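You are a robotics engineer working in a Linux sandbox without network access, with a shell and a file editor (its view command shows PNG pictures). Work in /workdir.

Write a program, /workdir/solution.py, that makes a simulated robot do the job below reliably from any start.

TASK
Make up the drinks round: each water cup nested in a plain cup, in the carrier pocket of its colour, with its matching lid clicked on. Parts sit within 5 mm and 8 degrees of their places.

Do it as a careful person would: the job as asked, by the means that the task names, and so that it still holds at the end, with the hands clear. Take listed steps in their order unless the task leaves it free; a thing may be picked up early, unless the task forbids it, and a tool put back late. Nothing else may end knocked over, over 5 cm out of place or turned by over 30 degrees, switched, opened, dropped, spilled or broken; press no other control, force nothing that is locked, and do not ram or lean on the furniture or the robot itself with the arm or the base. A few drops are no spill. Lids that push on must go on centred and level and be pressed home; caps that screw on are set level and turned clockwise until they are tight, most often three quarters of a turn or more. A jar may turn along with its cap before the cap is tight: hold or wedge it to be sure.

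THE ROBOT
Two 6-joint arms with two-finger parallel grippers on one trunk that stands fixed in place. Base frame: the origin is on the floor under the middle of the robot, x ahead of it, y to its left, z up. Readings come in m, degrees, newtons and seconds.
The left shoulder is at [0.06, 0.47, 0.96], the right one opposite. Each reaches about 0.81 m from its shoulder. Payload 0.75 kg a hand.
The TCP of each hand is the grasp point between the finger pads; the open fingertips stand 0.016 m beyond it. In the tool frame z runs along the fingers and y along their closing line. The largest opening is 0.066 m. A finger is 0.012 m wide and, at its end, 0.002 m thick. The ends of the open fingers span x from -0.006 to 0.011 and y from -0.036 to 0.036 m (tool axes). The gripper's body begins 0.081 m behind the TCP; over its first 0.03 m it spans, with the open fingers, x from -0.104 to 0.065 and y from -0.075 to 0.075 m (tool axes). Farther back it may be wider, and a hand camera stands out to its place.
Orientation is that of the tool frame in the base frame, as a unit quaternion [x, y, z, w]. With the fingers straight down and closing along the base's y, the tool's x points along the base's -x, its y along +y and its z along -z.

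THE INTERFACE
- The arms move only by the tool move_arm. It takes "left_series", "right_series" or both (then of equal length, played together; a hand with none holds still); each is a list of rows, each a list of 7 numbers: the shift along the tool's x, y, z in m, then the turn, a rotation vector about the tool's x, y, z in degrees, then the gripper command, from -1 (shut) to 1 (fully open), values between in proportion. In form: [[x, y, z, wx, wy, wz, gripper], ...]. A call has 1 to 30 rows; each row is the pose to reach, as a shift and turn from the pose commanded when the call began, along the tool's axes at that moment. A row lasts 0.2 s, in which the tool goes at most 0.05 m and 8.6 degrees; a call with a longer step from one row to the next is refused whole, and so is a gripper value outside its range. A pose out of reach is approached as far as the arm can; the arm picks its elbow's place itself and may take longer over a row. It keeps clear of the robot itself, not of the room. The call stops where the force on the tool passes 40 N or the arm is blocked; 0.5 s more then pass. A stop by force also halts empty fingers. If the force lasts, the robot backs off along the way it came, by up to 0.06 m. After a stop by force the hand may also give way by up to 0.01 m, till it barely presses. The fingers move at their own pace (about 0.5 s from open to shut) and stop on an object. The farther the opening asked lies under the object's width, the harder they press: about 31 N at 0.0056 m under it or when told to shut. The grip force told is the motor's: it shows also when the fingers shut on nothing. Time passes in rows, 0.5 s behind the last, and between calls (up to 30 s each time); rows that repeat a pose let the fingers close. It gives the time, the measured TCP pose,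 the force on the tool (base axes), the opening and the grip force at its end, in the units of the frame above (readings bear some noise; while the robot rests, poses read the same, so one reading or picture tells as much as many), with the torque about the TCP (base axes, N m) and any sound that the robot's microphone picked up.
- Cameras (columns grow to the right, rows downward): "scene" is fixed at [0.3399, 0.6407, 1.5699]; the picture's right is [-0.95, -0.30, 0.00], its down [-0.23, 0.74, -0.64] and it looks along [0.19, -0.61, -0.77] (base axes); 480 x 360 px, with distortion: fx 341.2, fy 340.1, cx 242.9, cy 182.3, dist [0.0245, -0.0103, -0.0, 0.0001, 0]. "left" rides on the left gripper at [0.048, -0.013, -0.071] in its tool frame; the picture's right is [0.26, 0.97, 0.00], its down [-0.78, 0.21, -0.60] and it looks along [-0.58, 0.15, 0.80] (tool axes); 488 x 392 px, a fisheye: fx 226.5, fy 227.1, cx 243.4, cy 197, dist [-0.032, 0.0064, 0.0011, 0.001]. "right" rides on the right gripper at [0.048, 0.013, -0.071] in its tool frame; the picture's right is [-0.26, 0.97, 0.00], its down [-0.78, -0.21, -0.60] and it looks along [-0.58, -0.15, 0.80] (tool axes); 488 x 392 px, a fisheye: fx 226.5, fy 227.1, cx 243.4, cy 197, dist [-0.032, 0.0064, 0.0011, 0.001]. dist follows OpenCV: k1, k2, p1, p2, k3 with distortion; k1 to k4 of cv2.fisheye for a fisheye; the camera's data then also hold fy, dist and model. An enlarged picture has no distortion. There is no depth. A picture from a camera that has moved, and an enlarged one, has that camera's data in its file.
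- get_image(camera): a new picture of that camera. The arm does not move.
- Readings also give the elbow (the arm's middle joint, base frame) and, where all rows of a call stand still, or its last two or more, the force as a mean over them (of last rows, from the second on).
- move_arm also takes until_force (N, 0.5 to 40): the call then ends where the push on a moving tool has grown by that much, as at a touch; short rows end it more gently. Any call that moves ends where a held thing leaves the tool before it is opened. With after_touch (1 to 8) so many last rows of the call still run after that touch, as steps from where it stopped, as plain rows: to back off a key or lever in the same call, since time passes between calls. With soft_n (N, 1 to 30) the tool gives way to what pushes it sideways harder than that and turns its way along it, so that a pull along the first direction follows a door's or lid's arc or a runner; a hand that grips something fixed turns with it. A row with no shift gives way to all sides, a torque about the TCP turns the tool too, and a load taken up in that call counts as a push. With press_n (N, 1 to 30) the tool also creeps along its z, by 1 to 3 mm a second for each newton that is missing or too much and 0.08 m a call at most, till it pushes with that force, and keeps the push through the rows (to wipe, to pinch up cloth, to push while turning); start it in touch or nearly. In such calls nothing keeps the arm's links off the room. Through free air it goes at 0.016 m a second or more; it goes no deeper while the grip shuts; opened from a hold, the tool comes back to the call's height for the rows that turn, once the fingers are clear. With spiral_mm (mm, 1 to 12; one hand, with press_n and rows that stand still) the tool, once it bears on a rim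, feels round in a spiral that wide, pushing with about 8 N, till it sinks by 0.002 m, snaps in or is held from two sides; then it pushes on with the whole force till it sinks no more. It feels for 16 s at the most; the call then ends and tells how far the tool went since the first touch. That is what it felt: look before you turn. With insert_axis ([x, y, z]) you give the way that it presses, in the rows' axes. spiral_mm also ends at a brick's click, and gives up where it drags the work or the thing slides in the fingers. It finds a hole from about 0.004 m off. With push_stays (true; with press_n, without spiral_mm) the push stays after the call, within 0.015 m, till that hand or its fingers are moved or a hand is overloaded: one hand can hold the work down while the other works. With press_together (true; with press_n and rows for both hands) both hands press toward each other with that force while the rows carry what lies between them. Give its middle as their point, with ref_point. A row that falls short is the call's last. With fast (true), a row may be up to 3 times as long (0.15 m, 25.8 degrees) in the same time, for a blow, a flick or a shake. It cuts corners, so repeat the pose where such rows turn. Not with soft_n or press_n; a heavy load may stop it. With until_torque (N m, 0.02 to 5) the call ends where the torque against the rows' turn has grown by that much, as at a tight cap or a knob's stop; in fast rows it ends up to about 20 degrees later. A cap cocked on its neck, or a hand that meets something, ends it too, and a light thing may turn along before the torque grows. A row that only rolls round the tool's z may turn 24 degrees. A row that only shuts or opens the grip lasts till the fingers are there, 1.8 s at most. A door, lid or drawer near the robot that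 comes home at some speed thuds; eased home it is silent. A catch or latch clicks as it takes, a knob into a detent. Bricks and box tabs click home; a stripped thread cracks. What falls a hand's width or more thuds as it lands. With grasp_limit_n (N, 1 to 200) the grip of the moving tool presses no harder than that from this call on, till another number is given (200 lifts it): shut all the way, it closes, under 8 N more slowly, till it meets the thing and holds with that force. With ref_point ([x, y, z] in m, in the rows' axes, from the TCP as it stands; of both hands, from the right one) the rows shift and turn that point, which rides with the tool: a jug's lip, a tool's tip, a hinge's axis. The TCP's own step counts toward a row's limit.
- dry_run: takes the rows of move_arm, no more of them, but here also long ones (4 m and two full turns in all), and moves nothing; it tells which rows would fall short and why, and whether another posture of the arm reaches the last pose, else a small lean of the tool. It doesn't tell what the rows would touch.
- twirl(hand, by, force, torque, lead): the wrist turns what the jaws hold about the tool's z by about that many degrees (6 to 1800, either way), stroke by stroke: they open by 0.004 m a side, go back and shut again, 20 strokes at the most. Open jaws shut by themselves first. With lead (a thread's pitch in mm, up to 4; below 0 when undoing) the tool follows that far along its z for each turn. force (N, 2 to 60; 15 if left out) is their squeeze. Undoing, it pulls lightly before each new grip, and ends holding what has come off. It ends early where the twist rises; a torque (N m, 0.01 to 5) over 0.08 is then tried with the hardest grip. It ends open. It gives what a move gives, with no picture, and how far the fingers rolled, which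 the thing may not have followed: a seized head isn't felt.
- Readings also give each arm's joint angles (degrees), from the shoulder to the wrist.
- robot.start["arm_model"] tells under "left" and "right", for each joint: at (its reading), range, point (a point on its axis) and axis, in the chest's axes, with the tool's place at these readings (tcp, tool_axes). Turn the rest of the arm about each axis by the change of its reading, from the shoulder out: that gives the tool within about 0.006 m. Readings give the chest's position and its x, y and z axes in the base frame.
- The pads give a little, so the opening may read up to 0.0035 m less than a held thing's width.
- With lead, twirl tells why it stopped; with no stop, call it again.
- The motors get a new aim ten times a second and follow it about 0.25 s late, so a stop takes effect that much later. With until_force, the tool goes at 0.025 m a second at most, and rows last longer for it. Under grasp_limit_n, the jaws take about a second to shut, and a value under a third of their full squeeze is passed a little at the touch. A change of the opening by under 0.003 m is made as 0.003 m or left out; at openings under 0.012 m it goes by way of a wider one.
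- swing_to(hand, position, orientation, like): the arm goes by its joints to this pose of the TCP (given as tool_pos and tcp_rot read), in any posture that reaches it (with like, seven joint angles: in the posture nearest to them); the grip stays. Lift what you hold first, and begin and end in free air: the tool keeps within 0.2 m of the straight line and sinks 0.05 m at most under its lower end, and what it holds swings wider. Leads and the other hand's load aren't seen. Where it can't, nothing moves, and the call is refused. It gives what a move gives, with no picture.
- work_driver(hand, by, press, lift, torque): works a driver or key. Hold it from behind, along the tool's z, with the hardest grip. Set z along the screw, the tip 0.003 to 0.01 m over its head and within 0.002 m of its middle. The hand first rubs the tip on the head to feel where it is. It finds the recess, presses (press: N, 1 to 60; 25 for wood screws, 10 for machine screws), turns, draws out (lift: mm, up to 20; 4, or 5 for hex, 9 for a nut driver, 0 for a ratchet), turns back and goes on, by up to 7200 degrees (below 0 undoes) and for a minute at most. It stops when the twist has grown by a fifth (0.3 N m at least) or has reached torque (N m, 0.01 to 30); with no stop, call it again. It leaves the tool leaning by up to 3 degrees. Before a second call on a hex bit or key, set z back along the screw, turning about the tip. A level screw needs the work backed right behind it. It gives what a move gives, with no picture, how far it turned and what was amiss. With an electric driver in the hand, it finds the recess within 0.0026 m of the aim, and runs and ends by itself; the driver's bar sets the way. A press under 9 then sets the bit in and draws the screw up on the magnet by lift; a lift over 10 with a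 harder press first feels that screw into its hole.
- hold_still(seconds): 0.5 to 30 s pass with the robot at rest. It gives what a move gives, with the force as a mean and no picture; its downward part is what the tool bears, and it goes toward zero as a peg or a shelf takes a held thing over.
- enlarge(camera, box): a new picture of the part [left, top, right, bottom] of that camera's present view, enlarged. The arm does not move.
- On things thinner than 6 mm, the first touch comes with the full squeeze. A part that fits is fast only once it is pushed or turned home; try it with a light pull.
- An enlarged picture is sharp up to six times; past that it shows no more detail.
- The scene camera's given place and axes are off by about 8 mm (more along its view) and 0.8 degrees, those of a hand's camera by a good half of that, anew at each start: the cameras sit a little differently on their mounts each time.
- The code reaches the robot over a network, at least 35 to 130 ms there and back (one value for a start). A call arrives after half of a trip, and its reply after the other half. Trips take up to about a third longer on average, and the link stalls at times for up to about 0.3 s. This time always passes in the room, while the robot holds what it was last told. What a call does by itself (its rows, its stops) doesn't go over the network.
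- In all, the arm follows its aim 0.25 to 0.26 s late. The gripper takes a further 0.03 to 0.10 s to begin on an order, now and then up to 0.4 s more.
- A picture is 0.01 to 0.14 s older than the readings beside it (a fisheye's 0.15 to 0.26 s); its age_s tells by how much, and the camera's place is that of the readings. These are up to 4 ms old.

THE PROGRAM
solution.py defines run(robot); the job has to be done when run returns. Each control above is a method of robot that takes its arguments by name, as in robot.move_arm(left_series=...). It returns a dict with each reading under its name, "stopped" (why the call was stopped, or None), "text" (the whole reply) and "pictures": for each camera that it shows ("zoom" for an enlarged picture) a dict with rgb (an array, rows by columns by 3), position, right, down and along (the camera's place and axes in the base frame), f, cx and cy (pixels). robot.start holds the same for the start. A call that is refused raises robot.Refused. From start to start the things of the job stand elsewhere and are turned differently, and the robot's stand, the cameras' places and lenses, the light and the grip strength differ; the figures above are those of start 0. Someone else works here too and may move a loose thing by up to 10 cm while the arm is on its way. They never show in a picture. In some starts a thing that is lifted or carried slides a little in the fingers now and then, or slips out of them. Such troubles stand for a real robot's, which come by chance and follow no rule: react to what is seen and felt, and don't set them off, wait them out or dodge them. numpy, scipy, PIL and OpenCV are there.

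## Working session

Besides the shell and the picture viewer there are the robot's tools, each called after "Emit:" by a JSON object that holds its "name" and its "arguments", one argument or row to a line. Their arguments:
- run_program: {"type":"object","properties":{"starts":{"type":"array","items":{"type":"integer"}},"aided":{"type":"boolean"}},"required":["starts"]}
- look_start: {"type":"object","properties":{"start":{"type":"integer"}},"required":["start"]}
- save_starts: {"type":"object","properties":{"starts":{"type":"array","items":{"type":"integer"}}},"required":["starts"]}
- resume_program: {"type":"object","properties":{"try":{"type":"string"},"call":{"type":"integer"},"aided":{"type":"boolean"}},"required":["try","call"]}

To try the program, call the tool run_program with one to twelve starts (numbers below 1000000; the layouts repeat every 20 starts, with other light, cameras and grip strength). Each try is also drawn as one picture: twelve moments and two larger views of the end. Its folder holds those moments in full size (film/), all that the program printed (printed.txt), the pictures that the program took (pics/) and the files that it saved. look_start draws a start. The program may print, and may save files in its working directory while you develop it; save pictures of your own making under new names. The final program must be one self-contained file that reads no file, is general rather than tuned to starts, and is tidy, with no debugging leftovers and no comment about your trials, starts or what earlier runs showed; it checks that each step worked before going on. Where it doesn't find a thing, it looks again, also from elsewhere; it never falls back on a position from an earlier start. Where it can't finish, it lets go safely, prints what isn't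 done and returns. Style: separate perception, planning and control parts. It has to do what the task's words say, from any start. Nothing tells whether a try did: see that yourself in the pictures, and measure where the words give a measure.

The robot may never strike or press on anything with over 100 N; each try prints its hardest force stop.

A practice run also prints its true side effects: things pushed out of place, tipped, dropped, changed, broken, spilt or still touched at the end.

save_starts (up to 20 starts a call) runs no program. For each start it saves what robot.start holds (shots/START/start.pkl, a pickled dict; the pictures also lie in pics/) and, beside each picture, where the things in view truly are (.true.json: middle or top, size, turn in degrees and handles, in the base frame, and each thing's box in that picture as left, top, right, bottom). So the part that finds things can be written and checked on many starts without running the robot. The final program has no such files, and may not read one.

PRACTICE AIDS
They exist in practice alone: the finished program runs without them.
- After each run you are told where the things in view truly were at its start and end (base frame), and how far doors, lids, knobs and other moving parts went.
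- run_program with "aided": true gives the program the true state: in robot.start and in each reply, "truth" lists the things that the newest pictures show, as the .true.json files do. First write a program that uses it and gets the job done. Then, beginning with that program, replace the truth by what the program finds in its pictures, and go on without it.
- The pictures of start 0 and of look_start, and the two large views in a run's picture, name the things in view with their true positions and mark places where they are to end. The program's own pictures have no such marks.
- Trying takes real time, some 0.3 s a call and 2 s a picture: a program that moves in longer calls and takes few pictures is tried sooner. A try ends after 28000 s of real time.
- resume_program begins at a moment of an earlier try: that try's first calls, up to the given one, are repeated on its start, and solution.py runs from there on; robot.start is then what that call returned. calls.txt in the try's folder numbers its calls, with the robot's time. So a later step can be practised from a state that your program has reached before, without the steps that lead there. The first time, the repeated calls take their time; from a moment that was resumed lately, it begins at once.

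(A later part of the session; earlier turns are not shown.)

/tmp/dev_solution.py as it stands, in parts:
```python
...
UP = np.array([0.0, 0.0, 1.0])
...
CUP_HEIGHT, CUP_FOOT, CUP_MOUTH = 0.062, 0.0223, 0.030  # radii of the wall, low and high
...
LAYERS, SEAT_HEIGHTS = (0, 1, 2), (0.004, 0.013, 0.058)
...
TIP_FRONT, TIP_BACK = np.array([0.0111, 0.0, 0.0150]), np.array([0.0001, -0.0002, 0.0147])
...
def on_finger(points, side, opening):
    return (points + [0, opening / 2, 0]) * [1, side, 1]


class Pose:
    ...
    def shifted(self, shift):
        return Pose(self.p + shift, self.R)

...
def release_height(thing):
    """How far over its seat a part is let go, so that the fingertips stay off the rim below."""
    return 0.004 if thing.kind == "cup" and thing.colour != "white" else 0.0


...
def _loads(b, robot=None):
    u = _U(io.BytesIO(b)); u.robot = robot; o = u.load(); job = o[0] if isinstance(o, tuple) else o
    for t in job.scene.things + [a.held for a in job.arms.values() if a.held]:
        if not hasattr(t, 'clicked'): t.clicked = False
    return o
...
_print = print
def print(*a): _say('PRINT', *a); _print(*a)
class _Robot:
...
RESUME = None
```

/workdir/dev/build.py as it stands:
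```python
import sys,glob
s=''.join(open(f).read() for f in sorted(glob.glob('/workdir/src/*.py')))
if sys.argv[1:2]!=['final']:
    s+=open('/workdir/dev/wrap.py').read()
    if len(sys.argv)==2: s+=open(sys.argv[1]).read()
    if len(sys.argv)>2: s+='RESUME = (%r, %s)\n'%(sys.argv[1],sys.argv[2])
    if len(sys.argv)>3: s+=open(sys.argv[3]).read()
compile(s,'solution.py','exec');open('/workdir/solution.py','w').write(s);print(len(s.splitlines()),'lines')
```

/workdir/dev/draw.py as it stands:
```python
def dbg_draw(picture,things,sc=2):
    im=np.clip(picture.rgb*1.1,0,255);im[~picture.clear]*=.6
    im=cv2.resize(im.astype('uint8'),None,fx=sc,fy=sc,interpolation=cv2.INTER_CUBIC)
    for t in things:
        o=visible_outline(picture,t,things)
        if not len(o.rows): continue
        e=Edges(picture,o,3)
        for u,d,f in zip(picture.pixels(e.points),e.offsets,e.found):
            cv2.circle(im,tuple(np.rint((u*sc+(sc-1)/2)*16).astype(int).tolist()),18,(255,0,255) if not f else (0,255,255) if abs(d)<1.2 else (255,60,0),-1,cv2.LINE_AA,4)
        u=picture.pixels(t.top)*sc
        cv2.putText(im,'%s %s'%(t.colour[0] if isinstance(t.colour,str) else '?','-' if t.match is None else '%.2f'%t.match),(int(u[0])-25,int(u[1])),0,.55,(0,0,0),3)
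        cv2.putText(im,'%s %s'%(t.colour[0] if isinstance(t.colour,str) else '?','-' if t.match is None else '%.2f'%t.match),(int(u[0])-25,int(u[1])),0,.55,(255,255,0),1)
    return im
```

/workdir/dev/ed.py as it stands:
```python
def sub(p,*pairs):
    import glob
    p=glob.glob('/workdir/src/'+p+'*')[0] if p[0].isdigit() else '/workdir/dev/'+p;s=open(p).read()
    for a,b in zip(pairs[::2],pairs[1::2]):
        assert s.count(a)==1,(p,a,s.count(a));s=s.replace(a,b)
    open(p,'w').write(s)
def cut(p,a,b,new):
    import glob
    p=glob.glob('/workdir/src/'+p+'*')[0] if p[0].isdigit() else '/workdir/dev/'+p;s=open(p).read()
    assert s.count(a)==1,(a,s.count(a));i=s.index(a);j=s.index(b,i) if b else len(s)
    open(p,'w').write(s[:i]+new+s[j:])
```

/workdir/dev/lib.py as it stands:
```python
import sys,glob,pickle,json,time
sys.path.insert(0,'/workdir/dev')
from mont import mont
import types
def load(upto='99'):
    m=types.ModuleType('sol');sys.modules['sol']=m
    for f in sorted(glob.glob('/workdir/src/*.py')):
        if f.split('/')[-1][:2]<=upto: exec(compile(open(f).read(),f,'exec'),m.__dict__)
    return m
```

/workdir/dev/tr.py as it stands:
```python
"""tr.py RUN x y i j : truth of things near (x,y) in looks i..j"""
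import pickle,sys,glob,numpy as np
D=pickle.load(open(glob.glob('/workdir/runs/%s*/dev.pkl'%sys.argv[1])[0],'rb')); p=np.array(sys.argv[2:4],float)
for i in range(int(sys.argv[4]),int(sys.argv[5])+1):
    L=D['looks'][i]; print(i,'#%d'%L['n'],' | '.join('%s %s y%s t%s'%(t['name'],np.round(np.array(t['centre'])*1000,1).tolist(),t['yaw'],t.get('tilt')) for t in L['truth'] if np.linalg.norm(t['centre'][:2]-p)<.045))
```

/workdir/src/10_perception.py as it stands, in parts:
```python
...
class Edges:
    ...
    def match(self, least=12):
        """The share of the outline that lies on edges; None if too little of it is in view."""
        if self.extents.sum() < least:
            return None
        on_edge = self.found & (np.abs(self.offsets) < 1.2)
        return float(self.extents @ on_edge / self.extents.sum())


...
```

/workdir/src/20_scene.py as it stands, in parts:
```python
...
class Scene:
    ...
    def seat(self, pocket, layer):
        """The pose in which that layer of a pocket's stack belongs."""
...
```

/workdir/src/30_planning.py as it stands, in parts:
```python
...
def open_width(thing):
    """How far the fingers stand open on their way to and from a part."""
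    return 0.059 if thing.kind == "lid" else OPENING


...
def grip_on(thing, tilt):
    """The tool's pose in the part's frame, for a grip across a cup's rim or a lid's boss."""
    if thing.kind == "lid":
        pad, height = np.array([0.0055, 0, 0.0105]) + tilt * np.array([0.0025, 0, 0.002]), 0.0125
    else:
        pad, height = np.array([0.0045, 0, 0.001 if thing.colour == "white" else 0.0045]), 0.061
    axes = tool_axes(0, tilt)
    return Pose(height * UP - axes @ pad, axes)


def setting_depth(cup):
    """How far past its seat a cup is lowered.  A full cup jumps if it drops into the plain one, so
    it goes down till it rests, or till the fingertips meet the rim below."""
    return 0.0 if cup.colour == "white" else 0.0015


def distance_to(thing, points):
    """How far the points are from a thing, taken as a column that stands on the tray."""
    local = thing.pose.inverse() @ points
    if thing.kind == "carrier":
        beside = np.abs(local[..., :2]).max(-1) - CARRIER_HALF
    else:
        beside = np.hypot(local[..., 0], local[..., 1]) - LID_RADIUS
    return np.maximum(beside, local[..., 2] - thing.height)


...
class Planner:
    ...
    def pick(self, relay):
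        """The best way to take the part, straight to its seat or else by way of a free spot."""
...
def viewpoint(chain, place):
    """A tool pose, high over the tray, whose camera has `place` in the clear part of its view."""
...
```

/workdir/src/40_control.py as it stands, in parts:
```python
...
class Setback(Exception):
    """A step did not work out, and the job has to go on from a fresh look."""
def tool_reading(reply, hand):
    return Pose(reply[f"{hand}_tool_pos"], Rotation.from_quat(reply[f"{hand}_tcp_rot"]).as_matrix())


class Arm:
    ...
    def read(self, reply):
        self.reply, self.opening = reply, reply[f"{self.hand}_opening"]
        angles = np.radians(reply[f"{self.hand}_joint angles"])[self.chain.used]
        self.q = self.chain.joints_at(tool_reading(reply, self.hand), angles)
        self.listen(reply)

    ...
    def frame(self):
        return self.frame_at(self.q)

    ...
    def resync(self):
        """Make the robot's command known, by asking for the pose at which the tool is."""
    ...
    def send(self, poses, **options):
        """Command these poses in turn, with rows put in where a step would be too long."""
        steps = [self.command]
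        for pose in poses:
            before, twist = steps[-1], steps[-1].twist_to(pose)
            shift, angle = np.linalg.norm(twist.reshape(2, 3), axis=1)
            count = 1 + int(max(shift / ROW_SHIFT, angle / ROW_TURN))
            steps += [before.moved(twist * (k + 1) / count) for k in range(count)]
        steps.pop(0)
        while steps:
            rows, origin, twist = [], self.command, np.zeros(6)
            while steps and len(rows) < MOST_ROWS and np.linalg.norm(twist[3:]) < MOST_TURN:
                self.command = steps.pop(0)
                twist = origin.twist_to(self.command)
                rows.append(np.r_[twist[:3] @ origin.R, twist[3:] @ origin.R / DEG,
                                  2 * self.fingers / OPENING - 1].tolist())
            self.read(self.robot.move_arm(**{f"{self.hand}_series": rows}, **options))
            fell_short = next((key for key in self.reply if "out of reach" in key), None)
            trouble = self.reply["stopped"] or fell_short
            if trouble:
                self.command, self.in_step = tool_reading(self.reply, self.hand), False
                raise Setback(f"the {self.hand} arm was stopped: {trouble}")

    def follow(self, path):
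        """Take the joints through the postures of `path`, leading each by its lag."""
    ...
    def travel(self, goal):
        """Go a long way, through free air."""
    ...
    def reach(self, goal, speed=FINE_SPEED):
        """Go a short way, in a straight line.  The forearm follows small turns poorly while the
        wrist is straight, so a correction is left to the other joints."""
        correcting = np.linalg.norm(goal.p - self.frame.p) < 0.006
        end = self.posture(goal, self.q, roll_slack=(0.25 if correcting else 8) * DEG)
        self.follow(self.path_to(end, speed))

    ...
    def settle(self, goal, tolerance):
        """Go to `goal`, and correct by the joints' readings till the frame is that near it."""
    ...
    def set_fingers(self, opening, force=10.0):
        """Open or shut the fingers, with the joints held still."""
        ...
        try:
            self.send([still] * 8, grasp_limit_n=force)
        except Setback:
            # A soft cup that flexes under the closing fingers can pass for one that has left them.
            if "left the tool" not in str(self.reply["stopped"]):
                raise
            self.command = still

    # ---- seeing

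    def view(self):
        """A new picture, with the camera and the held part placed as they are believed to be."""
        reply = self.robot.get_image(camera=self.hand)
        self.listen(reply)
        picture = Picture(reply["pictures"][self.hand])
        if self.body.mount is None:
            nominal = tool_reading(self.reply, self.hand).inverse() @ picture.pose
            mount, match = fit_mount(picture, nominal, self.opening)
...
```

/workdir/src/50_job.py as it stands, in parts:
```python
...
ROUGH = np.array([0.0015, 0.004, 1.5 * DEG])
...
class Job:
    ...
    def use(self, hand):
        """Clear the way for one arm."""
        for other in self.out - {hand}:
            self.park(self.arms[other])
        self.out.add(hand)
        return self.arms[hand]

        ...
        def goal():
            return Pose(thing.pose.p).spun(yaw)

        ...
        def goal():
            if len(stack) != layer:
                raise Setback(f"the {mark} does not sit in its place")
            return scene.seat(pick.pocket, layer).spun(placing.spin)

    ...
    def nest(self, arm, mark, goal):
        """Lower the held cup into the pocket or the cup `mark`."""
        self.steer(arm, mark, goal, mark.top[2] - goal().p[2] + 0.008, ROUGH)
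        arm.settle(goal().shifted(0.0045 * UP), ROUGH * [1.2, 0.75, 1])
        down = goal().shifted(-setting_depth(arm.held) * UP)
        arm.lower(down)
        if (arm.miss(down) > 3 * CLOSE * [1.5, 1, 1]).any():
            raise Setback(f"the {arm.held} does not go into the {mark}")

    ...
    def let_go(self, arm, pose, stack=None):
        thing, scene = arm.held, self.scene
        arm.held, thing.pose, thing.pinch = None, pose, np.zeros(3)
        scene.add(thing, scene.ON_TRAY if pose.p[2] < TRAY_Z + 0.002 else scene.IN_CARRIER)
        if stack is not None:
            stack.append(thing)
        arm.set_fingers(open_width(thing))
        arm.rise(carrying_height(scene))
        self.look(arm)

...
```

```bash
cd /workdir/dev; python3 - <<'E'
from ed import *
sub('30','0.001 if thing.colour == "white" else 0.0045]','0.001 if thing.colour == "white" else 0.0065]')
cut('30','def setting_depth(cup):','def distance_to(','''def release_height(cup, grip):
    """The height over its seat to which a cup is lowered.  A full cup jumps if it drops into the
    plain one, so it is set down firmly, as far as the fingertips stay off the rim below."""
    if cup.colour == "white":
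        return 0.0
    tips = min((grip @ on_finger(TIP_FRONT, side, cup.width))[2] for side in (-1, 1))
    return max(CUP_HEIGHT - SEAT_HEIGHTS[1] + 0.001 - tips, -0.0015)


''')
sub('50','arm.settle(goal().shifted(0.0045 * UP), ROUGH * [1.2, 0.75, 1])\n        down = goal().shifted(-setting_depth(arm.held) * UP)',
'down = goal().shifted(release_height(arm.held, arm.grip) * UP)\n        arm.settle(down.shifted(0.005 * UP), ROUGH * [1.2, 0.75, 1])')
E
cat > s10.py <<'E'
"""drift of the hand along its closing axis while the fingers open"""
import pickle,glob,sys,re,numpy as np
from scipy.spatial.transform import Rotation as Ro
out={}
for f in sorted(sum((glob.glob('/workdir/runs/%s*/log.txt'%p) for p in sys.argv[1:]),[])):
    D=pickle.load(open(f.replace('log.txt','dev.pkl'),'rb')); calls={c[0]:c for c in D['calls']}; cur=None
    for l in open(f):
        if l.startswith(' DELIVER'): cur=' '.join(l.split()[-2:]) if 'lid' not in l else 'lid'
        m=re.match(r'\s+#(\d+) fingers 0.0(66|59)',l)
        if m and cur:
            n=int(m[1]); h='left' if 'left_series' in calls[n][2] else 'right'; k=n-1
            while h+'_tool_pos' not in calls[k][3]: k-=1
            a,b=calls[k][3],calls[n][3]; d=np.array(b[h+'_tool_pos'])-a[h+'_tool_pos']
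            out.setdefault(cur,[]).append((round(abs(d@Ro.from_quat(a[h+'_tcp_rot']).as_matrix()[:,1])*1000,1),b[h+'_opening'],f.split('/')[-2],n)); cur=None
for k,v in out.items(): print(k,len(v),np.percentile([x[0] for x in v],[50,90,99]),sorted(v)[-5:],'min opening',sorted(x[1] for x in v)[:3])
E
python3 s10.py 030 031 035; for s in 34 23; do grep -v "stops so far" ../runs/035_start$s/log.txt | cut -c1-215 | grep -B8 -A3 -m1 "PRINT.*out of reach"; done
```

```text
plain cup 163 [0.3   0.6   1.014] [(np.float64(0.8), 0.0656, '035_start34', 112), (np.float64(0.8), 0.066, '031_start70', 52), (np.float64(0.9), 0.066, '031_start54', 103), (np.float64(1.2), 0.0658, '030_start47', 149), (np.float64(1.6), 0.0659, '035_start51', 150)] min opening [0.0653, 0.0654, 0.0655]
water cup 147 [0.3   0.9   2.132] [(np.float64(1.3), 0.0657, '030_start53', 154), (np.float64(1.6), 0.066, '031_start58', 132), (np.float64(1.7), 0.0661, '031_start52', 135), (np.float64(2.5), 0.0657, '035_start55', 222), (np.float64(3.4), 0.0657, '035_start41', 133)] min opening [0.0533, 0.0654, 0.0654]
lid 143 [0.3   0.8   1.258] [(np.float64(1.0), 0.059, '031_start75', 215), (np.float64(1.0), 0.0594, '031_start56', 232), (np.float64(1.2), 0.0593, '035_start51', 364), (np.float64(1.3), 0.0584, '030_start46', 254), (np.float64(1.6), 0.0589, '035_start33', 221)] min opening [0.0583, 0.0584, 0.0584]
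  #140 LOOK44 r t243 [-0.2 -0.   0.1] [-0.  -0.  -0.1]  C:99 pc:96 pc:98 pc:98 bwc:98 
 SEATED blue water cup [0.2 0.4 1.3] [  0.4   0.4 180. ] 0.9839341975259188 [524.6 -29.  773.5]
STEP at call 140
TAKE right red water cup [ 301.1 -216.3  755. ] pocket 3 tilt 44 cost 5.4
   #141 r move n18 err [ 0.8 -0.5  0.8] [ 0.2 -0.4  0. ] want [1.33, -59.24, 95.31, 20.36, -52.23, -23.73] miss [-0.34, -0.11, 0.18, 5.22, -0.32, -5.32] F [7.2, 6.7, -1.2]
  #142 LOOK45 r t248 [1.3 0.3 1.3] [-0.1 -0.1  0.2]  C:94 rl:100 gl:100 ywc:97 yl:100 rwc:100 gwc:100 pc:93 bwc:71 
   #143 ODD {'right hand out of reach, approached as far as the arm can': "row 5 (row 5: the arm can't take that pose from this posture; short by 0.003 m and 0.0 degrees)"}
   #143 r move n13 err [ 1.7 -0.4 62.6] [-0.6 -0.2  3.2] want [2.75, 16.95, 5.19, -14.7, -22.28, 19.84] miss [-1.59, -13.5, -3.57, 24.93, 17.08, -29.18] F [2.7, -1.2, 3.5]
PRINT Setback: the right arm was stopped: right hand out of reach, approached as far as the arm can
   #144 r move n3 err [-1.4  2.2  0.6] [0.3 0.  0.1] want [-1.45, -2.97, -1.52, -3.83, 5.23, 1.3] miss [0.27, -0.34, 0.16, -0.63, 0.22, 0.97] F [-1.9, 2.9, -8.1]
STEP at call 144
TAKE right red water cup [ 301.3 -216.5  755. ] pocket 3 tilt 44 cost 5.3
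   #242 r move n1 err [-1.4  2.4 -0.7] [0.4 0.3 0.2] want [-0.28, 0.11, -0.06, 0.01, -0.31, -0.87] miss [0.09, -0.02, 0.12, -2.48, -0.1, 2.59] F [-3.7, -1.2, 3.7]
   #243 r move n1 err [-0.5  2.5  0.6] [ 0.7 -0.   0.1] want [-0.29, 0.04, -0.17, 0.02, -0.11, -0.73] miss [0.02, -0.12, 0.13, -2.45, -0.39, 2.76] F [-2.6, -3.4, 0.3]
   #244 r move n1 err [-0.7  1.5 -0.6] [0.3 0.2 0.3] want [-0.22, 0.14, -0.18, 0.02, 0.16, -0.93] miss [-0.03, 0.04, -0.0, -2.49, -0.17, 2.45] F [-4.0, -7.4, 4.9]
  #245 LOOK74 r t436 [ 0.1 -0.1  0.1] [ 0.  0. -0.]  rl:97 yl:100 gl:100 gwc:57 
  steered z0.755 [-0.5  1.3 -0.4] [0.4 0.2 5.2] q [ 47.   29.6 118.9 -42.2 -11.8  31.9]
   #246 fingers 0.040 -> 0.0499 force 9.3 drift [-1.4  1.5 -0.7]
   #247 ODD {'right hand out of reach, approached as far as the arm can': "row 7 (row 7: the arm can't take that pose from this posture; short by 0.011 m and 1.0 degrees)"}
   #247 r move n10 err [  1.7   1.2 -47.1] [-0.  -0.6  2.2] want [4.11, -15.64, -1.4, 34.55, 19.99, -22.35] miss [-0.62, 6.77, 1.74, -34.54, -9.2, 32.53] F [2.8, -1.6, -3.2]
PRINT Setback: the right arm was stopped: right hand out of reach, approached as far as the arm can
   #248 r move n6 err [ 6.8  2.2 28.2] [ 0.3 -3.1  0.2] want [1.88, -6.49, -1.85, 18.85, 9.64, -13.88] miss [0.13, -3.01, -0.52, 2.11, 0.24, -2.05] F [1.2, -2.7, -7.6]
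STEP at call 248
 DELIVER red lid
```

```bash
cd /workdir/dev; python3 - <<'E'
import pickle,numpy as np,glob
from scipy.spatial.transform import Rotation as Ro
np.set_printoptions(precision=4,suppress=True,linewidth=200)
for s,ns in ((23,range(246,251)),(34,range(141,146))):
  D=pickle.load(open('/workdir/runs/035_start%d/dev.pkl'%s,'rb'))
  for n,name,kw,r in D['calls']:
    if n in ns and name!='get_image':
        rows=np.array(kw.get('right_series',[[0]*7]))
        print(n,name,r['time_s'],r['right_tool_pos'],r['right_joint angles'],len(rows),rows[0][:6],rows[-1][:6],{k:v for k,v in r.items() if 'reach' in k or 'allow' in k or 'stop' in k})
E
grep -l "out of reach" ../runs/0[123]*/printed.txt | tr '\n' ' '
```

```text
246 move_arm 438.1 [0.3686, -0.097, 0.7838] [46.9, 29.6, 0.0, 118.8, -46.4, -11.7, 36.0] 8 [-0.0055  0.0037 -0.0055 -0.6306 -0.7196 -0.0524] [-0.0055  0.0037 -0.0055 -0.6306 -0.7196 -0.0524] {'stopped': None, "right joints allow a turn about the tool's z of": [140.0, -210.0]}
247 move_arm 440.1 [0.3676, -0.0944, 0.8387] [50.4, 20.7, 0.0, 119.2, -46.4, -0.9, 46.3] 13 [-0.0036  0.0031 -0.0057 -0.503  -0.0853 -0.1527] [-0.0776  0.0012 -0.0834  6.9488 -1.0249  8.4617] {'stopped': None, 'right hand out of reach, approached as far as the arm can': "row 7 (row 7: the arm can't take that pose from this posture; short by 0.011 m and 1.0 degrees)", "right joints allow a turn about the tool's z of": [200.0, -350.0]}
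248 move_arm 442.5 [0.3703, -0.0888, 0.9143] [52.4, 11.2, 0.0, 116.8, -25.7, 9.0, 30.6] 9 [-0.0251  0.0023 -0.0163 -0.1337 -3.4857 -0.3585] [-0.0543  0.0024 -0.0534  3.1352 -3.5841  3.6295] {'stopped': None, "right joints allow a turn about the tool's z of": [140.0, -210.0]}
249 swing_to 443.4 [0.3711, -0.0887, 0.9143] [52.5, 11.2, 0.0, 116.8, -27.8, 9.0, 32.7] 1 [0 0 0 0 0 0] [0 0 0 0 0 0] {'stopped': None}
250 move_arm 447.4 [0.574, -0.0148, 0.8881] [37.6, 50.6, 0.0, 51.9, 21.2, 40.3, -34.1] 17 [-0.0085 -0.0019 -0.0037  0.3755 -1.2032  0.1897] [ -0.1341  -0.0978   0.1456  -7.8237   1.6179 -11.3746] {'stopped': None, "right joints allow a turn about the tool's z of": [210.0, -140.0]}
141 move_arm 248.1 [0.3052, -0.2146, 0.9272] [44.8, -13.6, 0.0, 143.9, 22.5, 6.5, -27.4] 21 [ 0.0014 -0.0014  0.0019  0.0152  0.1857 -0.2165] [  0.2676   0.0156  -0.1261  -5.0441 -15.0168  -6.3497] {'stopped': None, "right joints allow a turn about the tool's z of": [210.0, -160.0]}
143 move_arm 249.9 [0.3045, -0.2139, 0.9075] [45.9, -10.1, 0.0, 145.5, 32.5, 1.4, -36.5] 16 [ 0.0064  0.0005  0.0058 -0.3842  1.1401  0.2064] [0.0653 0.005  0.0624 2.1126 1.6466 3.1489] {'stopped': None, 'right hand out of reach, approached as far as the arm can': "row 5 (row 5: the arm can't take that pose from this posture; short by 0.003 m and 0.0 degrees)", "right joints allow a turn about the tool's z of": [320.0, -200.0]}
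144 move_arm 251.7 [0.3025, -0.2141, 0.9249] [44.8, -13.4, 0.0, 144.2, 28.1, 6.7, -34.3] 6 [-0.0112 -0.0004 -0.006  -0.1136 -1.7984  0.2897] [-0.0222 -0.0016 -0.0189 -1.4651 -1.7941 -1.3926] {'stopped': None, "right joints allow a turn about the tool's z of": [220.0, -140.0]}
145 swing_to 252.5 [0.3023, -0.2143, 0.9247] [44.7, -13.4, 0.0, 144.2, 27.7, 6.8, -33.7] 1 [0 0 0 0 0 0] [0 0 0 0 0 0] {'stopped': None}
../runs/016_start33/printed.txt ../runs/034_start56/printed.txt ../runs/035_start23/printed.txt ../runs/035_start34/printed.txt 
```

```bash
cd /workdir/dev; python3 - <<'E'
from ed import *
sub('40','''                self.command, self.in_step = tool_reading(self.reply, self.hand), False
                raise''','''                self.command, self.in_step = tool_reading(self.reply, self.hand), False
                if fell_short:
                    self.resync()
                raise''')
sub('40','''    # ---- seeing
''','''    def release(self, opening):
        """Open the fingers.  A tip that is caught inside a rim keeps them shut or pushes the hand
        aside; then they grip again, and are lifted out a little before the next try."""
        shut = self.fingers
        for _ in range(3):
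            before = self.frame
            self.set_fingers(opening)
            aside = (self.frame.p - before.p) @ (before @ self.grip).R[:, 1]
            if self.opening > opening - 0.003 and abs(aside) < 0.002:
                return
            self.set_fingers(shut)
            self.reach(before.shifted(0.003 * UP))
        raise Setback(f"the fingers do not come free of the {self.held}")

    # ---- seeing
''')
sub('50','''        thing, scene = arm.held, self.scene
        arm.held, thing.pose''','''        thing, scene = arm.held, self.scene
        arm.release(open_width(thing))
        arm.held, thing.pose''','''            stack.append(thing)
        arm.set_fingers(open_width(thing))
''','''            stack.append(thing)
''')
E
cat > e12.py <<'E'
def run(robot):
    R=_Robot(robot); R.n=RESUME[1]
    D=pickle.load(open('/workdir/runs/%s/dev.pkl'%RESUME[0],'rb')); L=[L for L in D['looks'] if L['n']<=R.n][-1]
    job=_loads(L['state'],R); arm=job.arms[L['hand']]; arm.read(robot.start); arm.resync()
    st=job.scene.stacks[job.pick.pocket]
    try: job.let_go(arm,job.scene.seat(job.pick.pocket,1),st)
    except Setback as e: print(e)
    _print('\n'.join(l[:150] for l in _LOG))
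    for n,name,kw,r in _CALLS:
        if name=='move_arm':
            p=np.array(r[arm.hand+'_tool_pos']); _print(n,[(t['name'][0],t['centre'],t['tilt']) for t in r['truth'] if np.linalg.norm(t['centre'][:2]-p[:2])<.04])
E
python3 build.py 035_start45 157 e12.py
```

```text
2010 lines
```

Emit:
{"name": "resume_program", "arguments": {
  "try": "035_start45",
  "call": 157,
  "aided": true
}}

```text
start 45: the program ran to its end; ended at 301 s after 10 calls; force stops 0; side effects: round outer1 is still touched; round red is still touched; picture: runs/036_start45/film.png
truly, at the start (base frame, m): cup carrier middle [0.482, -0.073, 0.771], turned -92.0 degrees; plain cup middle [0.543, 0.145, 0.786], turned -75.0 degrees; water cup middle [0.332, -0.371, 0.786], turned -166.0 degrees; plain cup middle [0.423, 0.253, 0.786], turned 167.0 degrees; water cup middle [0.426, -0.334, 0.786], turned -39.0 degrees; plain cup middle [0.455, 0.148, 0.786], turned -107.0 degrees; water cup middle [0.54, -0.406, 0.786], turned -12.0 degrees; plain cup middle [0.34, 0.229, 0.786], turned 178.0 degrees; water cup middle [0.503, -0.226, 0.786], turned 93.0 degrees; cup lid middle [0.328, -0.113, 0.763], turned -92.0 degrees; cup lid middle [0.334, 0.067, 0.763], turned -92.0 degrees; cup lid middle [0.313, -0.278, 0.763], turned -92.0 degrees; cup lid middle [0.331, -0.023, 0.763], turned -92.0 degrees; drinks tray middle [0.437, -0.072, 0.754], turned -92.0 degrees
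truly, at the end (base frame, m): cup carrier middle [0.482, -0.073, 0.771], turned -92.0 degrees; plain cup middle [0.529, -0.025, 0.807], turned -90.0 degrees; water cup middle [0.529, -0.026, 0.819], turned -145.0 degrees; plain cup middle [0.436, -0.118, 0.79], turned 141.0 degrees; water cup middle [0.426, -0.334, 0.786], turned -39.0 degrees; plain cup middle [0.435, -0.025, 0.79], turned -115.0 degrees; water cup middle [0.54, -0.406, 0.786], turned -12.0 degrees; plain cup middle [0.528, -0.119, 0.79], turned 140.0 degrees; water cup middle [0.503, -0.226, 0.786], turned 93.0 degrees; cup lid middle [0.328, -0.113, 0.763], turned -92.0 degrees; cup lid middle [0.334, 0.067, 0.763], turned -92.0 degrees; cup lid middle [0.313, -0.278, 0.763], turned -92.0 degrees; cup lid middle [0.331, -0.023, 0.763], turned -92.0 degrees; drinks tray middle [0.437, -0.072, 0.754], turned -92.0 degrees; drinks leaflet middle [0.763, -0.166, 0.883], turned -84.0 degrees
the fingers do not come free of the red water cup
   #159 fingers 0.066 -> 0.0530 force 0.1 drift [-0.4  0.   0.1]
   #160 fingers 0.047 -> 0.0521 force 8.7 drift [-0.3  0.3  0.3]
   #161 r move n1 err [-1.5  0.1 -1.7] [-0.2  0.1 -0.2] want [-0.08, 0.24, -1.05, 0.02, 1.06, 0.84] miss [0.14, -0.12, 0.53, -0.45, -0.26, 0.48] F [-1
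   #162 fingers 0.066 -> 0.0533 force 0.0 drift [-0.1  0.2  0.1]
   #163 fingers 0.047 -> 0.0530 force 8.0 drift [-0.1  0.8  0.7]
   #164 r move n1 err [1.8 0.9 5.3] [-0.1 -0.1  0.1] want [-0.09, -0.12, -0.21, 0.0, 0.33, 0.01] miss [0.1, -0.01, -0.98, -0.07, 0.88, 0.04] F [0.1, 0
   #165 fingers 0.066 -> 0.0533 force 0.0 drift [ 0.1 -0.   0.5]
   #166 fingers 0.047 -> 0.0530 force 8.1 drift [ 0.  -0.1  0.1]
   #167 r move n1 err [1.  0.1 5.1] [ 0.  -0.3  0.1] want [0.01, -0.11, -0.29, 0.0, 0.49, 0.1] miss [-0.01, -0.34, -0.28, 0.08, 0.35, -0.17] F [0.0, 0
PRINT the fingers do not come free of the red water cup
159 [('p', [0.528, -0.028, 0.79], 0), ('w', [0.528, -0.028, 0.802], 0)]
160 [('p', [0.528, -0.028, 0.79], 0), ('w', [0.528, -0.028, 0.802], 0)]
161 [('p', [0.528, -0.029, 0.791], 0), ('w', [0.528, -0.029, 0.803], 0)]
162 [('p', [0.527, -0.028, 0.791], 0), ('w', [0.527, -0.029, 0.803], 0)]
163 [('p', [0.527, -0.028, 0.792], 1), ('w', [0.527, -0.028, 0.804], 1)]
164 [('p', [0.528, -0.026, 0.799], 1), ('w', [0.528, -0.027, 0.811], 1)]
165 [('p', [0.528, -0.026, 0.8], 1), ('w', [0.528, -0.026, 0.812], 1)]
166 [('p', [0.529, -0.026, 0.8], 2), ('w', [0.528, -0.026, 0.812], 1)]
167 [('p', [0.529, -0.025, 0.807], 2), ('w', [0.529, -0.026, 0.819], 2)]
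```

```bash
cd /workdir/dev; python3 build.py 035_start55 221 e12.py
```

```text
2010 lines
```

Emit:
{"name": "resume_program", "arguments": {
  "try": "035_start55",
  "call": 221,
  "aided": true
}}

```text
start 55: the program ran to its end; ended at 407 s after 4 calls; force stops 0; side effects: none; picture: runs/037_start55/film.png
truly, at the start (base frame, m): cup carrier middle [0.487, -0.005, 0.771], turned -90.0 degrees; plain cup middle [0.563, 0.212, 0.786], turned -153.0 degrees; water cup middle [0.319, -0.22, 0.786], turned -91.0 degrees; plain cup middle [0.545, 0.338, 0.786], turned 149.0 degrees; water cup middle [0.42, -0.175, 0.786], turned -86.0 degrees; plain cup middle [0.326, 0.24, 0.786], turned -55.0 degrees; water cup middle [0.499, -0.3, 0.786], turned -118.0 degrees; plain cup middle [0.43, 0.302, 0.786], turned -145.0 degrees; water cup middle [0.563, -0.184, 0.786], turned 65.0 degrees; cup lid middle [0.325, -0.336, 0.763], turned -68.0 degrees; cup lid middle [0.335, 0.131, 0.763], turned -90.0 degrees; cup lid middle [0.324, -0.048, 0.763], turned -66.0 degrees; cup lid middle [0.334, 0.041, 0.763], turned -90.0 degrees; drinks tray middle [0.442, -0.005, 0.754], turned -90.0 degrees
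truly, at the end (base frame, m): cup carrier middle [0.488, -0.005, 0.771], turned -90.0 degrees; plain cup middle [0.534, 0.041, 0.79], turned -163.0 degrees; water cup middle [0.534, 0.041, 0.803], turned -91.0 degrees; plain cup middle [0.442, 0.042, 0.79], turned 123.0 degrees; water cup middle [0.533, -0.051, 0.804], turned -83.0 degrees; plain cup middle [0.443, -0.052, 0.79], turned -63.0 degrees; water cup middle [0.442, 0.042, 0.804], turned -90.0 degrees; plain cup middle [0.533, -0.051, 0.79], turned -170.0 degrees; water cup middle [0.443, -0.052, 0.802], turned 81.0 degrees; cup lid middle [0.325, -0.336, 0.763], turned -68.0 degrees; cup lid middle [0.335, 0.131, 0.763], turned -90.0 degrees; cup lid middle [0.324, -0.048, 0.763], turned -66.0 degrees; cup lid middle [0.334, 0.041, 0.763], turned -90.0 degrees; drinks tray middle [0.442, -0.005, 0.754], turned -90.0 degrees; drinks leaflet middle [0.773, -0.038, 0.883], turned -96.0 degrees
   #223 fingers 0.066 -> 0.0659 force 0.0 drift [0.5 0.7 1.4]
   #224 r move n9 err [ 2.5 -2.1  9.6] [-0.4 -1.1 -0.1] want [-0.0, -5.0, -7.81, -0.21, 12.81, 0.43] miss [-0.04, -0.9, -0.09, -0.39, -0.12, 0.13] F [
  #225 LOOK0 r t407 [-0.2  0.7 -0.1] [ 0.  -0.  -0.1]  C:95 bl:100 yl:97 pc:75 pc:72 rwc:100 bwc:100 gwc:100 ywc:97 
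223 [('p', [0.443, -0.052, 0.79], 0), ('w', [0.443, -0.052, 0.802], 0)]
224 [('p', [0.443, -0.052, 0.79], 0), ('w', [0.443, -0.052, 0.802], 0)]
```

```bash
cd /workdir/dev; cat > e13.py <<'E'
def fresh(job,R):
    arm=job.use('right'); arm.travel(viewpoint(arm.chain,(0.5,-0.1)))
    def go(dz,tag):
        keep=arm.lag_errors.copy(); g=arm.frame.shifted(dz*UP); arm.reach(g); arm.lag_errors=keep
        return '%s %.1f'%(tag,1000*(arm.frame.p[2]-g.p[2]))
    for k in range(3): arm.reach(arm.frame.shifted(-.03*UP)); arm.reach(arm.frame.shifted(.03*UP))
    _print(go(-.02,'down'),go(.02,'up'))
    for first in (-.02,.02,-.02,.02):
        a=go(first,'first%+.2f'%first); z=arm.frame.p[2]; arm.resync()
        _print(a,'resync moved %.1f'%(1000*(arm.frame.p[2]-z)),go(.02,'up'),go(-.02,'down'))
E
python3 build.py e13.py
```

```text
2008 lines
```

Emit:
{"name": "run_program", "arguments": {
  "starts": [0],
  "aided": true
}}

```text
start 0: the program ran to its end; ended at 57 s after 28 calls; force stops 0; side effects: none; picture: runs/038_start0/film.png
truly, at the start (base frame, m): cup carrier middle [0.579, 0.005, 0.771], turned -87.0 degrees; plain cup middle [0.642, 0.281, 0.786], turned -171.0 degrees; water cup middle [0.526, -0.237, 0.786], turned 39.0 degrees; plain cup middle [0.577, 0.372, 0.786], turned -165.0 degrees; water cup middle [0.412, -0.281, 0.786], turned 9.0 degrees; plain cup middle [0.404, 0.285, 0.786], turned 178.0 degrees; water cup middle [0.641, -0.276, 0.786], turned 31.0 degrees; plain cup middle [0.441, 0.38, 0.786], turned -153.0 degrees; water cup middle [0.616, -0.162, 0.786], turned -177.0 degrees; cup lid middle [0.512, 0.167, 0.763], turned -91.0 degrees; cup lid middle [0.423, 0.193, 0.763], turned -89.0 degrees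; cup lid middle [0.428, -0.077, 0.763], turned -89.0 degrees; cup lid middle [0.425, 0.103, 0.763], turned -89.0 degrees; drinks tray middle [0.534, 0.06, 0.754], turned -89.0 degrees
truly, at the end (base frame, m): cup carrier middle [0.579, 0.005, 0.771], turned -87.0 degrees; plain cup middle [0.642, 0.281, 0.786], turned -171.0 degrees; water cup middle [0.526, -0.237, 0.786], turned 39.0 degrees; plain cup middle [0.577, 0.372, 0.786], turned -165.0 degrees; water cup middle [0.412, -0.281, 0.786], turned 9.0 degrees; plain cup middle [0.404, 0.285, 0.786], turned 178.0 degrees; water cup middle [0.641, -0.276, 0.786], turned 31.0 degrees; plain cup middle [0.441, 0.38, 0.786], turned -153.0 degrees; water cup middle [0.616, -0.162, 0.786], turned -177.0 degrees; cup lid middle [0.512, 0.167, 0.763], turned -91.0 degrees; cup lid middle [0.423, 0.193, 0.763], turned -89.0 degrees; cup lid middle [0.428, -0.077, 0.763], turned -89.0 degrees; cup lid middle [0.425, 0.103, 0.763], turned -89.0 degrees; drinks tray middle [0.534, 0.06, 0.754], turned -89.0 degrees
down -1.3 up -0.8
first-0.02 0.2 resync moved -2.8 up 0.6 down 0.5
first+0.02 -0.5 resync moved -1.5 up -0.7 down 1.5
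first-0.02 -0.0 resync moved -3.0 up 0.8 down -0.5
first+0.02 -0.1 resync moved -1.9 up -0.1 down -0.9
calls 28 looks 0 robot time 56.8 wall 38
```

```bash
cd /workdir/dev; grep -v "stops so far" ../runs/034_start70/log.txt | cut -c1-200 | grep -A12 "ODD.*left the tool" | head -30
```

```text
   #302 ODD {'stopped': 'stopped in row 7 (right hand): the held thing left the tool; the commanded pose is now the measured one'}
   #302 r move n7 err [ -2.5 -14.7   0.1] [ 0.1 -0.3 -0.2] want [14.39, 2.67, -4.71, -5.28, 2.6, 17.25] miss [-1.78, -0.7, 1.26, 0.67, -0.95, -1.86] F [-0.9, 0.0, 0.0]
TAKE right green lid [ 436.8 -192.5  754.7] pocket 0 tilt 16 cost 0.0
   #305 r move n7 err [-0.3  0.  -0.7] [ 0.2 -0.   0.1] want [-20.99, -10.87, 18.17, 5.3, -7.36, -17.02] miss [-0.11, 0.01, 0.16, 0.37, -0.19, -0.38] F [10.9, 8.2, -2.7]
  #306 LOOK105 r t539 [ 0.  -0.  -0.2] [ 0.  -0.   0.1]  C:86 yl:59 bwc:93 rwc:100 gl:100 gwc:100 MISSING 1
   #307 r move n10 err [-0.5  0.1 -0.7] [-0.1 -0.   0.1] want [0.22, 7.26, 2.27, -0.33, -9.49, 0.45] miss [0.08, 0.0, 0.19, -0.27, -0.24, 0.2] F [3.0, 0.8, 3.1]
  #308 LOOK106 r t543 [ 0.2  0.4 -0.1] [ 0.   0.  -0.1]  C:84 rwc:97 gl:100 MISSING 1
  steered z0.779 [-0.3  0.5 -0.8] [-0.1 -0.   0. ] q [ 36.3  28.3 104.    0.3  31.7  -1.7]
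   #309 r move n5 err [-0.3  0.3  0.2] [-0.2 -0.   0. ] want [-0.12, 3.12, 0.18, 0.32, -3.26, -0.36] miss [0.15, -0.06, 0.07, -0.5, -0.02, 0.52] F [1.8, 1.7, 4.3]
  #310 LOOK107 r t545 [-0.1  0.1 -0.1] [-0.  -0.1  0. ]  C:78 gl:98 MISSING 1
  steered z0.755 [-0.4  0.3  0. ] [-0.2 -0.1  0. ] q [ 36.3  31.4 104.3   0.1  28.5  -1.6]
   #311 fingers 0.040 -> 0.0498 force 7.9 drift [ 0.5 -0.5 -0.1]
   #312 r move n9 err [0.3 0.7 0.8] [ 0.1 -0.2  0.2] want [-0.0, -10.42, -2.86, -0.07, 13.27, 0.09] miss [0.02, -0.12, 0.03, 0.19, -0.07, -0.28] F [-1.8, -0.3, -6.7]
```

```bash
cd /workdir/dev; python3 rl.py 034_start70 105 106 110 112; python3 tr.py 034_start70 0.405 -0.068 103 107; cat ../src/20_scene.py
```

```text
105   #306 LOOK0 r t0 [ 0.  -0.  -0.2] [ 0.  -0.   0.1]  C:86 yl:59 bwc:93 rwc:100 gl:100 gwc:100 MISSING 1
106   #308 LOOK1 r t0 [ 0.2  0.4 -0.1] [ 0.   0.  -0.1]  C:84 rwc:97 gl:100 MISSING 1
110   #321 LOOK2 r t0 [-0.2  0.2  0.1] [0. 0. 0.]  C:86 yl:58 bwc:95 rwc:97 gwc:100 gl:100 MISSING 1
112   #325 LOOK3 r t0 [-0.1  0.3 -0.1] [-0.1 -0.2  0. ]  C:85 rwc:97 gl:100 
103 #298 
104 #301 
105 #306 cup lid [405.0, -68.0, 768.0] y-66.0 t2
106 #308 cup lid [405.0, -68.0, 768.0] y-66.0 t2
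107 #310 cup lid [405.0, -68.0, 768.0] y-66.0 t2
# ======================================================================================
# Perception, second part: the map of the scene, and where the hands truly are in it
# ======================================================================================

class Sighting(Edges):
    """The pixels at which some points of a thing were found, as a measurement."""

    def __init__(self, picture, points, pixels):
        self.points = np.repeat(points, 2, axis=0)
        self.offsets = (pixels - picture.pixels(points)).ravel()
        self.weights = np.full(len(self.points), 30.0)
        self.slopes = picture.slopes(self.points, np.tile(np.eye(2), (len(points), 1)))


class Body:
    """Where one hand and its camera truly are, given the joint readings and their learnt errors."""

    # Standard deviations: joint offsets, shoulder place, tool offset, and play that comes and goes.
    PLAY = np.r_[[0.001] * 3, [0.2 * DEG] * 3]
    SPREAD = np.r_[np.array([0.7, 0.7, 0.7, 2.0, 1.5, 3.0]) * DEG, [0.002] * 3,
                   [0.0015] * 3, [0.3 * DEG] * 3, PLAY]

    def __init__(self, chain, slot):
        self.chain, self.slot = chain, slot
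        self.errors = np.zeros(len(self.SPREAD))
        self.mount = None  # the camera in the tool frame
        self.aligned = False  # whether its camera has been lined up with the carrier
        self.last_view = None

    def tool(self, q):
        """The true pose of the tool, and how it depends on the errors."""
        pose, jacobian, _ = self.chain.forward(q + self.errors[:6])
        by_errors = np.hstack([jacobian, np.eye(6)[:, :3], np.kron(np.eye(2), pose.R), np.eye(6)])
        return pose.moved(by_errors[:, 6:] @ self.errors[6:]), by_errors


@dataclass
class View:
    """A picture with the state of the hand that took it."""

    picture: Picture
    body: Body
    q: np.ndarray
    held: list

    @property
    def tool(self):
        return self.body.tool(self.q)[0]

    def aim(self):
        """Put the camera, and what the hand holds, where the hand is now believed to be."""
        camera = self.tool @ self.body.mount
        for thing in self.held:
            thing.pose = camera @ self.picture.pose.inverse() @ thing.pose
        self.picture.pose = camera

    def sees_well(self, thing):
        """Whether the thing is near enough, and seen steeply enough, to be judged."""
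        sight = self.picture.pose.p - thing.top
        distance = np.linalg.norm(sight)
        return distance < 0.15 or (distance < 0.41 and sight[2] > 0.5 * distance)


class Scene:
    """The map: the things' poses and both arms' errors, kept by one Kalman filter."""

    RANGE = 0.42  # farther things are too small in a picture to be trusted
    ON_TRAY = np.r_[0.01, 0.01, 0.0002, 0.1 * DEG, 0.1 * DEG, 4 * DEG]
    SOUGHT = ON_TRAY * [1, 1, 5, 5, 5, 1]
    IN_CARRIER = np.r_[0.002, 0.002, 0.003, 2 * DEG, 2 * DEG, 2 * DEG]
    WANDER = np.r_[0.0002, 0.0002, 0.00005, 0.03 * DEG, 0.03 * DEG, 0.1 * DEG]

    def __init__(self, chains):
        size = len(Body.SPREAD)
        self.bodies = {hand: Body(chains[hand], slice(i * size, (i + 1) * size))
                       for i, hand in enumerate(HANDS)}
        self.covariance = np.diag(np.tile(Body.SPREAD, 2) ** 2)
        self.things = []
        self.carrier = None
        self.carrier_lost = False
        self.stacks = [[] for _ in CORNERS]  # what sits in each pocket, from the bottom up
        self.footing = []  # places where things have stood, which are therefore on the tray
        self.vacated = []  # places from which things have gone unexpectedly

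    # ---- book-keeping

    @property
    def stacked(self):
        return [thing for stack in self.stacks for thing in stack]

    @property
    def loose(self):
        return [t for t in self.things if t is not self.carrier and t not in self.stacked]

    @property
    def located(self):
        return self.loose if self.carrier_lost else self.things

    def missing(self, held=()):
        """The names of the parts whose place is not known."""
        wanted = [str(part_of_stack(colour, layer)) for colour in COLOURS for layer in LAYERS]
        for name in map(str, [*self.things, *held]):
            if name in wanted:
                wanted.remove(name)
        if not self.carrier or self.carrier_lost or set(self.carrier.colour) != set(COLOURS):
            wanted.append("carrier")
        return wanted

    def add(self, thing, spread):
        size = len(self.covariance)
        self.covariance = np.pad(self.covariance, (0, 6))
        thing.slot = slice(size, size + 6)
        self.things.append(thing)
        self.loosen(thing, spread)

    def remove(self, thing):
        keep = np.delete(np.arange(len(self.covariance)), thing.slot)
        self.covariance = self.covariance[np.ix_(keep, keep)]
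        for later in self.things[self.things.index(thing) + 1:]:
            later.slot = slice(later.slot.start - 6, later.slot.stop - 6)
        self.things.remove(thing)
        for stack in self.stacks:
            if thing in stack:
                stack.remove(thing)

    def loosen(self, thing, spread):
        self.covariance[thing.slot, thing.slot] += np.diag(np.asarray(spread) ** 2)

    def group(self, thing):
        """The thing, and all that slides along with it."""
        return [thing] if thing in self.loose else [self.carrier] + self.stacked

    def allow_slide(self, thing, shift):
        """Allow for the thing having slid over the tray by about `shift`."""
        motions, group = np.zeros((len(self.covariance), 3)), self.group(thing)
        for member in group:
            motions[member.slot, :2] = np.eye(6)[:, :2] * shift
            swing = np.r_[np.cross(UP, member.pose.p - group[0].pose.p), UP]
            motions[member.slot, 2] = swing * shift / 0.1
        self.covariance += motions @ motions.T

    def slide(self, thing, pose):
        """Carry the thing's group over to where the thing has been seen."""
        change = standing(pose.p, pose.yaw) @ standing(thing.pose.p, thing.pose.yaw).inverse()
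        for member in self.group(thing):
            member.pose = change @ member.pose
        self.allow_slide(thing, 0.005)

    def seat(self, pocket, layer):
        """The pose in which that layer of a pocket's stack belongs."""
        if layer == 0:
            return self.carrier.pose @ Pose(POCKET_OFFSET * CORNERS[pocket] + SEAT_HEIGHTS[0] * UP)
        # The leaflet shows the sip holes toward the green and yellow side.
        front = sum(CORNERS[self.carrier.colour.index(colour)] for colour in ("green", "yellow"))
        seat = self.stacks[pocket][layer - 1].pose @ Pose(SEAT_HEIGHTS[layer] * UP)
        return seat.spun(bearing(self.carrier.pose.R @ front @ seat.R))

    def next_part(self, pocket):
        """The part that a pocket needs next, as it would sit there."""
        layer = len(self.stacks[pocket])
        return part_of_stack(self.carrier.colour[pocket], layer, self.seat(pocket, layer))

    def sits_in(self, thing, pocket, layer):
        """Whether the thing is down in that layer of the pocket, and upright."""
        x, y, z = (self.seat(pocket, 0).inverse() @ thing.pose.p)
        return (math.hypot(x, y) < 0.007 and abs(z - sum(SEAT_HEIGHTS[1:layer + 1])) < 0.005
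                and thing.pose.lean < 8 * DEG)

    # ---- the filter

    def begin(self, view):
        """Let the map and the hand's play loosen for what has passed since the last picture."""
        body, place = view.body, view.tool.p
        kept = 0.0
        if body.last_view is not None:
            kept = 0.9 * math.exp(-np.linalg.norm(place - body.last_view) / 0.15)
        play, body.last_view = slice(body.slot.stop - 6, body.slot.stop), place
        body.errors[-6:] *= kept
        self.covariance[play] *= kept
        self.covariance[:, play] *= kept
        self.covariance[play, play] += np.diag((1 - kept ** 2) * Body.PLAY ** 2)
        for thing in self.things:
            self.loosen(thing, self.WANDER)

    def _apply(self, view, step):
        for body in self.bodies.values():
            body.errors = body.errors + step[body.slot]
        for thing in self.things:
            thing.pose = thing.pose.moved(step[thing.slot])
        view.aim()

    def _update(self, view, measure, reaches):
        """Fit everything at once to what `measure(reach)` finds for each thing in the picture."""
        prior, so_far = np.linalg.inv(self.covariance), np.zeros(len(self.covariance))
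        for reach in reaches:
            tool, by_errors = view.body.tool(view.q)
            blocks, offsets, weights = [np.zeros((0, len(prior)))], [[]], [[]]
            for thing, edges in measure(reach):
                block = np.zeros((len(edges.points), len(prior)))
                block[:, thing.slot] = edges.jacobian(thing.pose.p)
                block[:, view.body.slot] = -edges.jacobian(tool.p) @ by_errors
                blocks.append(block)
                offsets.append(edges.offsets)
                weights.append(edges.weights)
            step, information = robust_step(np.vstack(blocks), np.concatenate(offsets),
                                            np.concatenate(weights), prior, so_far, reach)
            self._apply(view, step)
            so_far += step
        return so_far, information

    def align(self, view):
        """Line a hand's camera up for the first time, by the carrier."""
        seen = find_carrier(view.picture, [])
        if seen is None:
            return
        if self.carrier is None:
            self.carrier = Thing("carrier", seen.colour, standing(seen.pose.p, seen.pose.yaw))
            self.add(self.carrier, self.ON_TRAY * [3, 3, 1, 1, 1, 2])
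        corners = CARRIER_HALF * CORNERS + CARRIER_HEIGHT * UP
        pixels = view.picture.pixels(self._carrier_pose(seen) @ corners)

        def measure(_):
            yield self.carrier, Sighting(view.picture, self.carrier.pose @ corners, pixels)

        self._update(view, measure, (60, 20, 4))
        view.body.aligned = True

    def _carrier_pose(self, seen):
        """The pose of a sighting of the carrier, turned so that its colours agree with the map."""
        def agreement(quarters):
            colours = seen.colour[quarters:] + seen.colour[:quarters]
            same = sum(1 if a == b else -1 for a, b in zip(colours, self.carrier.colour) if a and b)
            turned_by = seen.pose.yaw + quarters * math.pi / 2 - self.carrier.pose.yaw
            return same + math.cos(turned_by) / 4

        return seen.pose.spun(max(range(4), key=agreement) * math.pi / 2)

    def track(self, view):
        """Refine the map by the picture.  Returns the things that it does not bear out."""
        picture, doubted = view.picture, []
        near = [t for t in self.located if np.linalg.norm(t.top - picture.pose.p) < self.RANGE]

        def measure(reach):
            for thing in near:
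                outline = visible_outline(picture, thing, self.located + view.held)
                if thing not in doubted and len(outline.rows):
                    yield thing, Edges(picture, outline, reach)

        for thing in self.things:
            thing.match = None
        while True:
            so_far, information = self._update(view, measure, (9, 7, 5, 4, 3, 3))
            failed = []
            for thing, edges in list(measure(3)):
                thing.match = edges.match(20)
                if edges.match(5) is not None and edges.match(5) < DOUBTFUL:
                    failed.append(thing)
            if not failed:
                self.covariance = np.linalg.inv(information)
                return doubted
            self._apply(view, -so_far)
            doubted += failed

    def follow_up(self, view, doubted):
        """Look near its old place for each thing in doubt, and give up those that have gone."""
        shifted = False
        covered = [thing for stack in self.stacks for thing in stack[:-1]]
        for thing in sorted(doubted, key=lambda thing: thing is not self.carrier):
            stacked = thing in self.stacked
            if (thing in covered or thing.match is None or not view.sees_well(thing)
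                    or (stacked and self.carrier in doubted)):
                continue
            before, gone = thing.pose, thing.match < REFUTED
            others = [t for t in self.located if stacked or t not in self.group(thing)] + view.held
            found = seek_thing(view.picture, thing, 2 * self.IN_CARRIER if stacked else self.SOUGHT,
                               others)
            shifted |= found
            if found and stacked:
                self.loosen(thing, self.IN_CARRIER)
            elif found:
                seen, thing.pose = thing.pose, before
                self.slide(thing, seen)
            elif gone and not thing.clicked:
                self.forget(thing)
        return shifted

    def forget(self, thing):
        """Note that the thing is no longer where the map has it."""
        self.vacated.append(thing.pose.p)
        if thing is self.carrier:
            self.carrier_lost = True
        elif thing in self.things:
            self.remove(thing)

    def discover(self, view):
        """Search the picture for parts that the map lacks.  Returns whether it found any."""
        picture, missing, count = view.picture, self.missing(view.held), len(self.located)
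        if self.carrier_lost:
            seen = find_carrier(picture, self.located + view.held)
            if seen is None:
                return False
            self.slide(self.carrier, self._carrier_pose(seen))
            self.carrier_lost = False
        candidates = []
        if any(name.endswith("cup") for name in missing):
            candidates += cup_candidates(picture, self.things + view.held)
        if any(name.endswith("lid") for name in missing):
            colours = [colour for colour in COLOURS if f"{colour} lid" in missing]
            candidates += lid_candidates(picture, self.things + view.held, colours)
        for thing in candidates:
            if (view.sees_well(thing) and self._is_free(thing)
                    and fit_thing(picture, thing, self.SOUGHT, self.things + view.held) > CERTAIN):
                thing.pose = standing(thing.pose.p)
                self.add(thing, self.ON_TRAY)
                self.footing.append(thing.pose.p[:2])
        if "carrier" not in missing:
            self._search_pockets(view)
        return len(self.located) > count

    def _search_pockets(self, view):
        """A part that is missing may have come to rest in or on its own pocket."""
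        for pocket, stack in enumerate(self.stacks):
            if len(stack) == len(LAYERS):
                continue
            thing = self.next_part(pocket)
            seat, others = thing.pose.p, self.things + view.held
            if (str(thing) in self.missing(view.held) and view.sees_well(thing)
                    and seek_thing(view.picture, thing, 2 * self.IN_CARRIER, others)
                    and thing.match > CERTAIN and thing.pose.p[2] > seat[2] - 0.004):
                self.add(thing, self.IN_CARRIER)
                if thing.kind == "cup":
                    stack.append(thing)

    def _is_free(self, thing):
        """Whether the map has room for a new thing of this kind at this place."""
        if np.abs(self.carrier.pose.inverse() @ thing.pose.p)[:2].max() < CARRIER_HALF + 0.015:
            return False
        return not any(np.linalg.norm((thing.pose.p - other.pose.p)[:2]) < 0.05
                       or (thing.kind == "lid" and str(other) == str(thing))
                       for other in self.loose)

    def observe(self, view):
        """Bring the map up to date with one picture."""
        if not view.body.aligned:
            self.align(view)
        if not view.body.aligned:
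            return
        shifted = self.follow_up(view, self.track(view))
        if (self.missing(view.held) and self.discover(view)) or shifted:
            self.track(view)
        for thing in self.located:
            if thing.match is not None and thing.match > CONFIRMED:
                read = read_sip_hole if thing.kind == "lid" else read_colour
                read(view.picture, thing, self.located + view.held)
        for pocket, stack in enumerate(self.stacks):
            if stack and not (stack[-1].clicked or self.sits_in(stack[-1], pocket, len(stack) - 1)):
                stack.pop()
```

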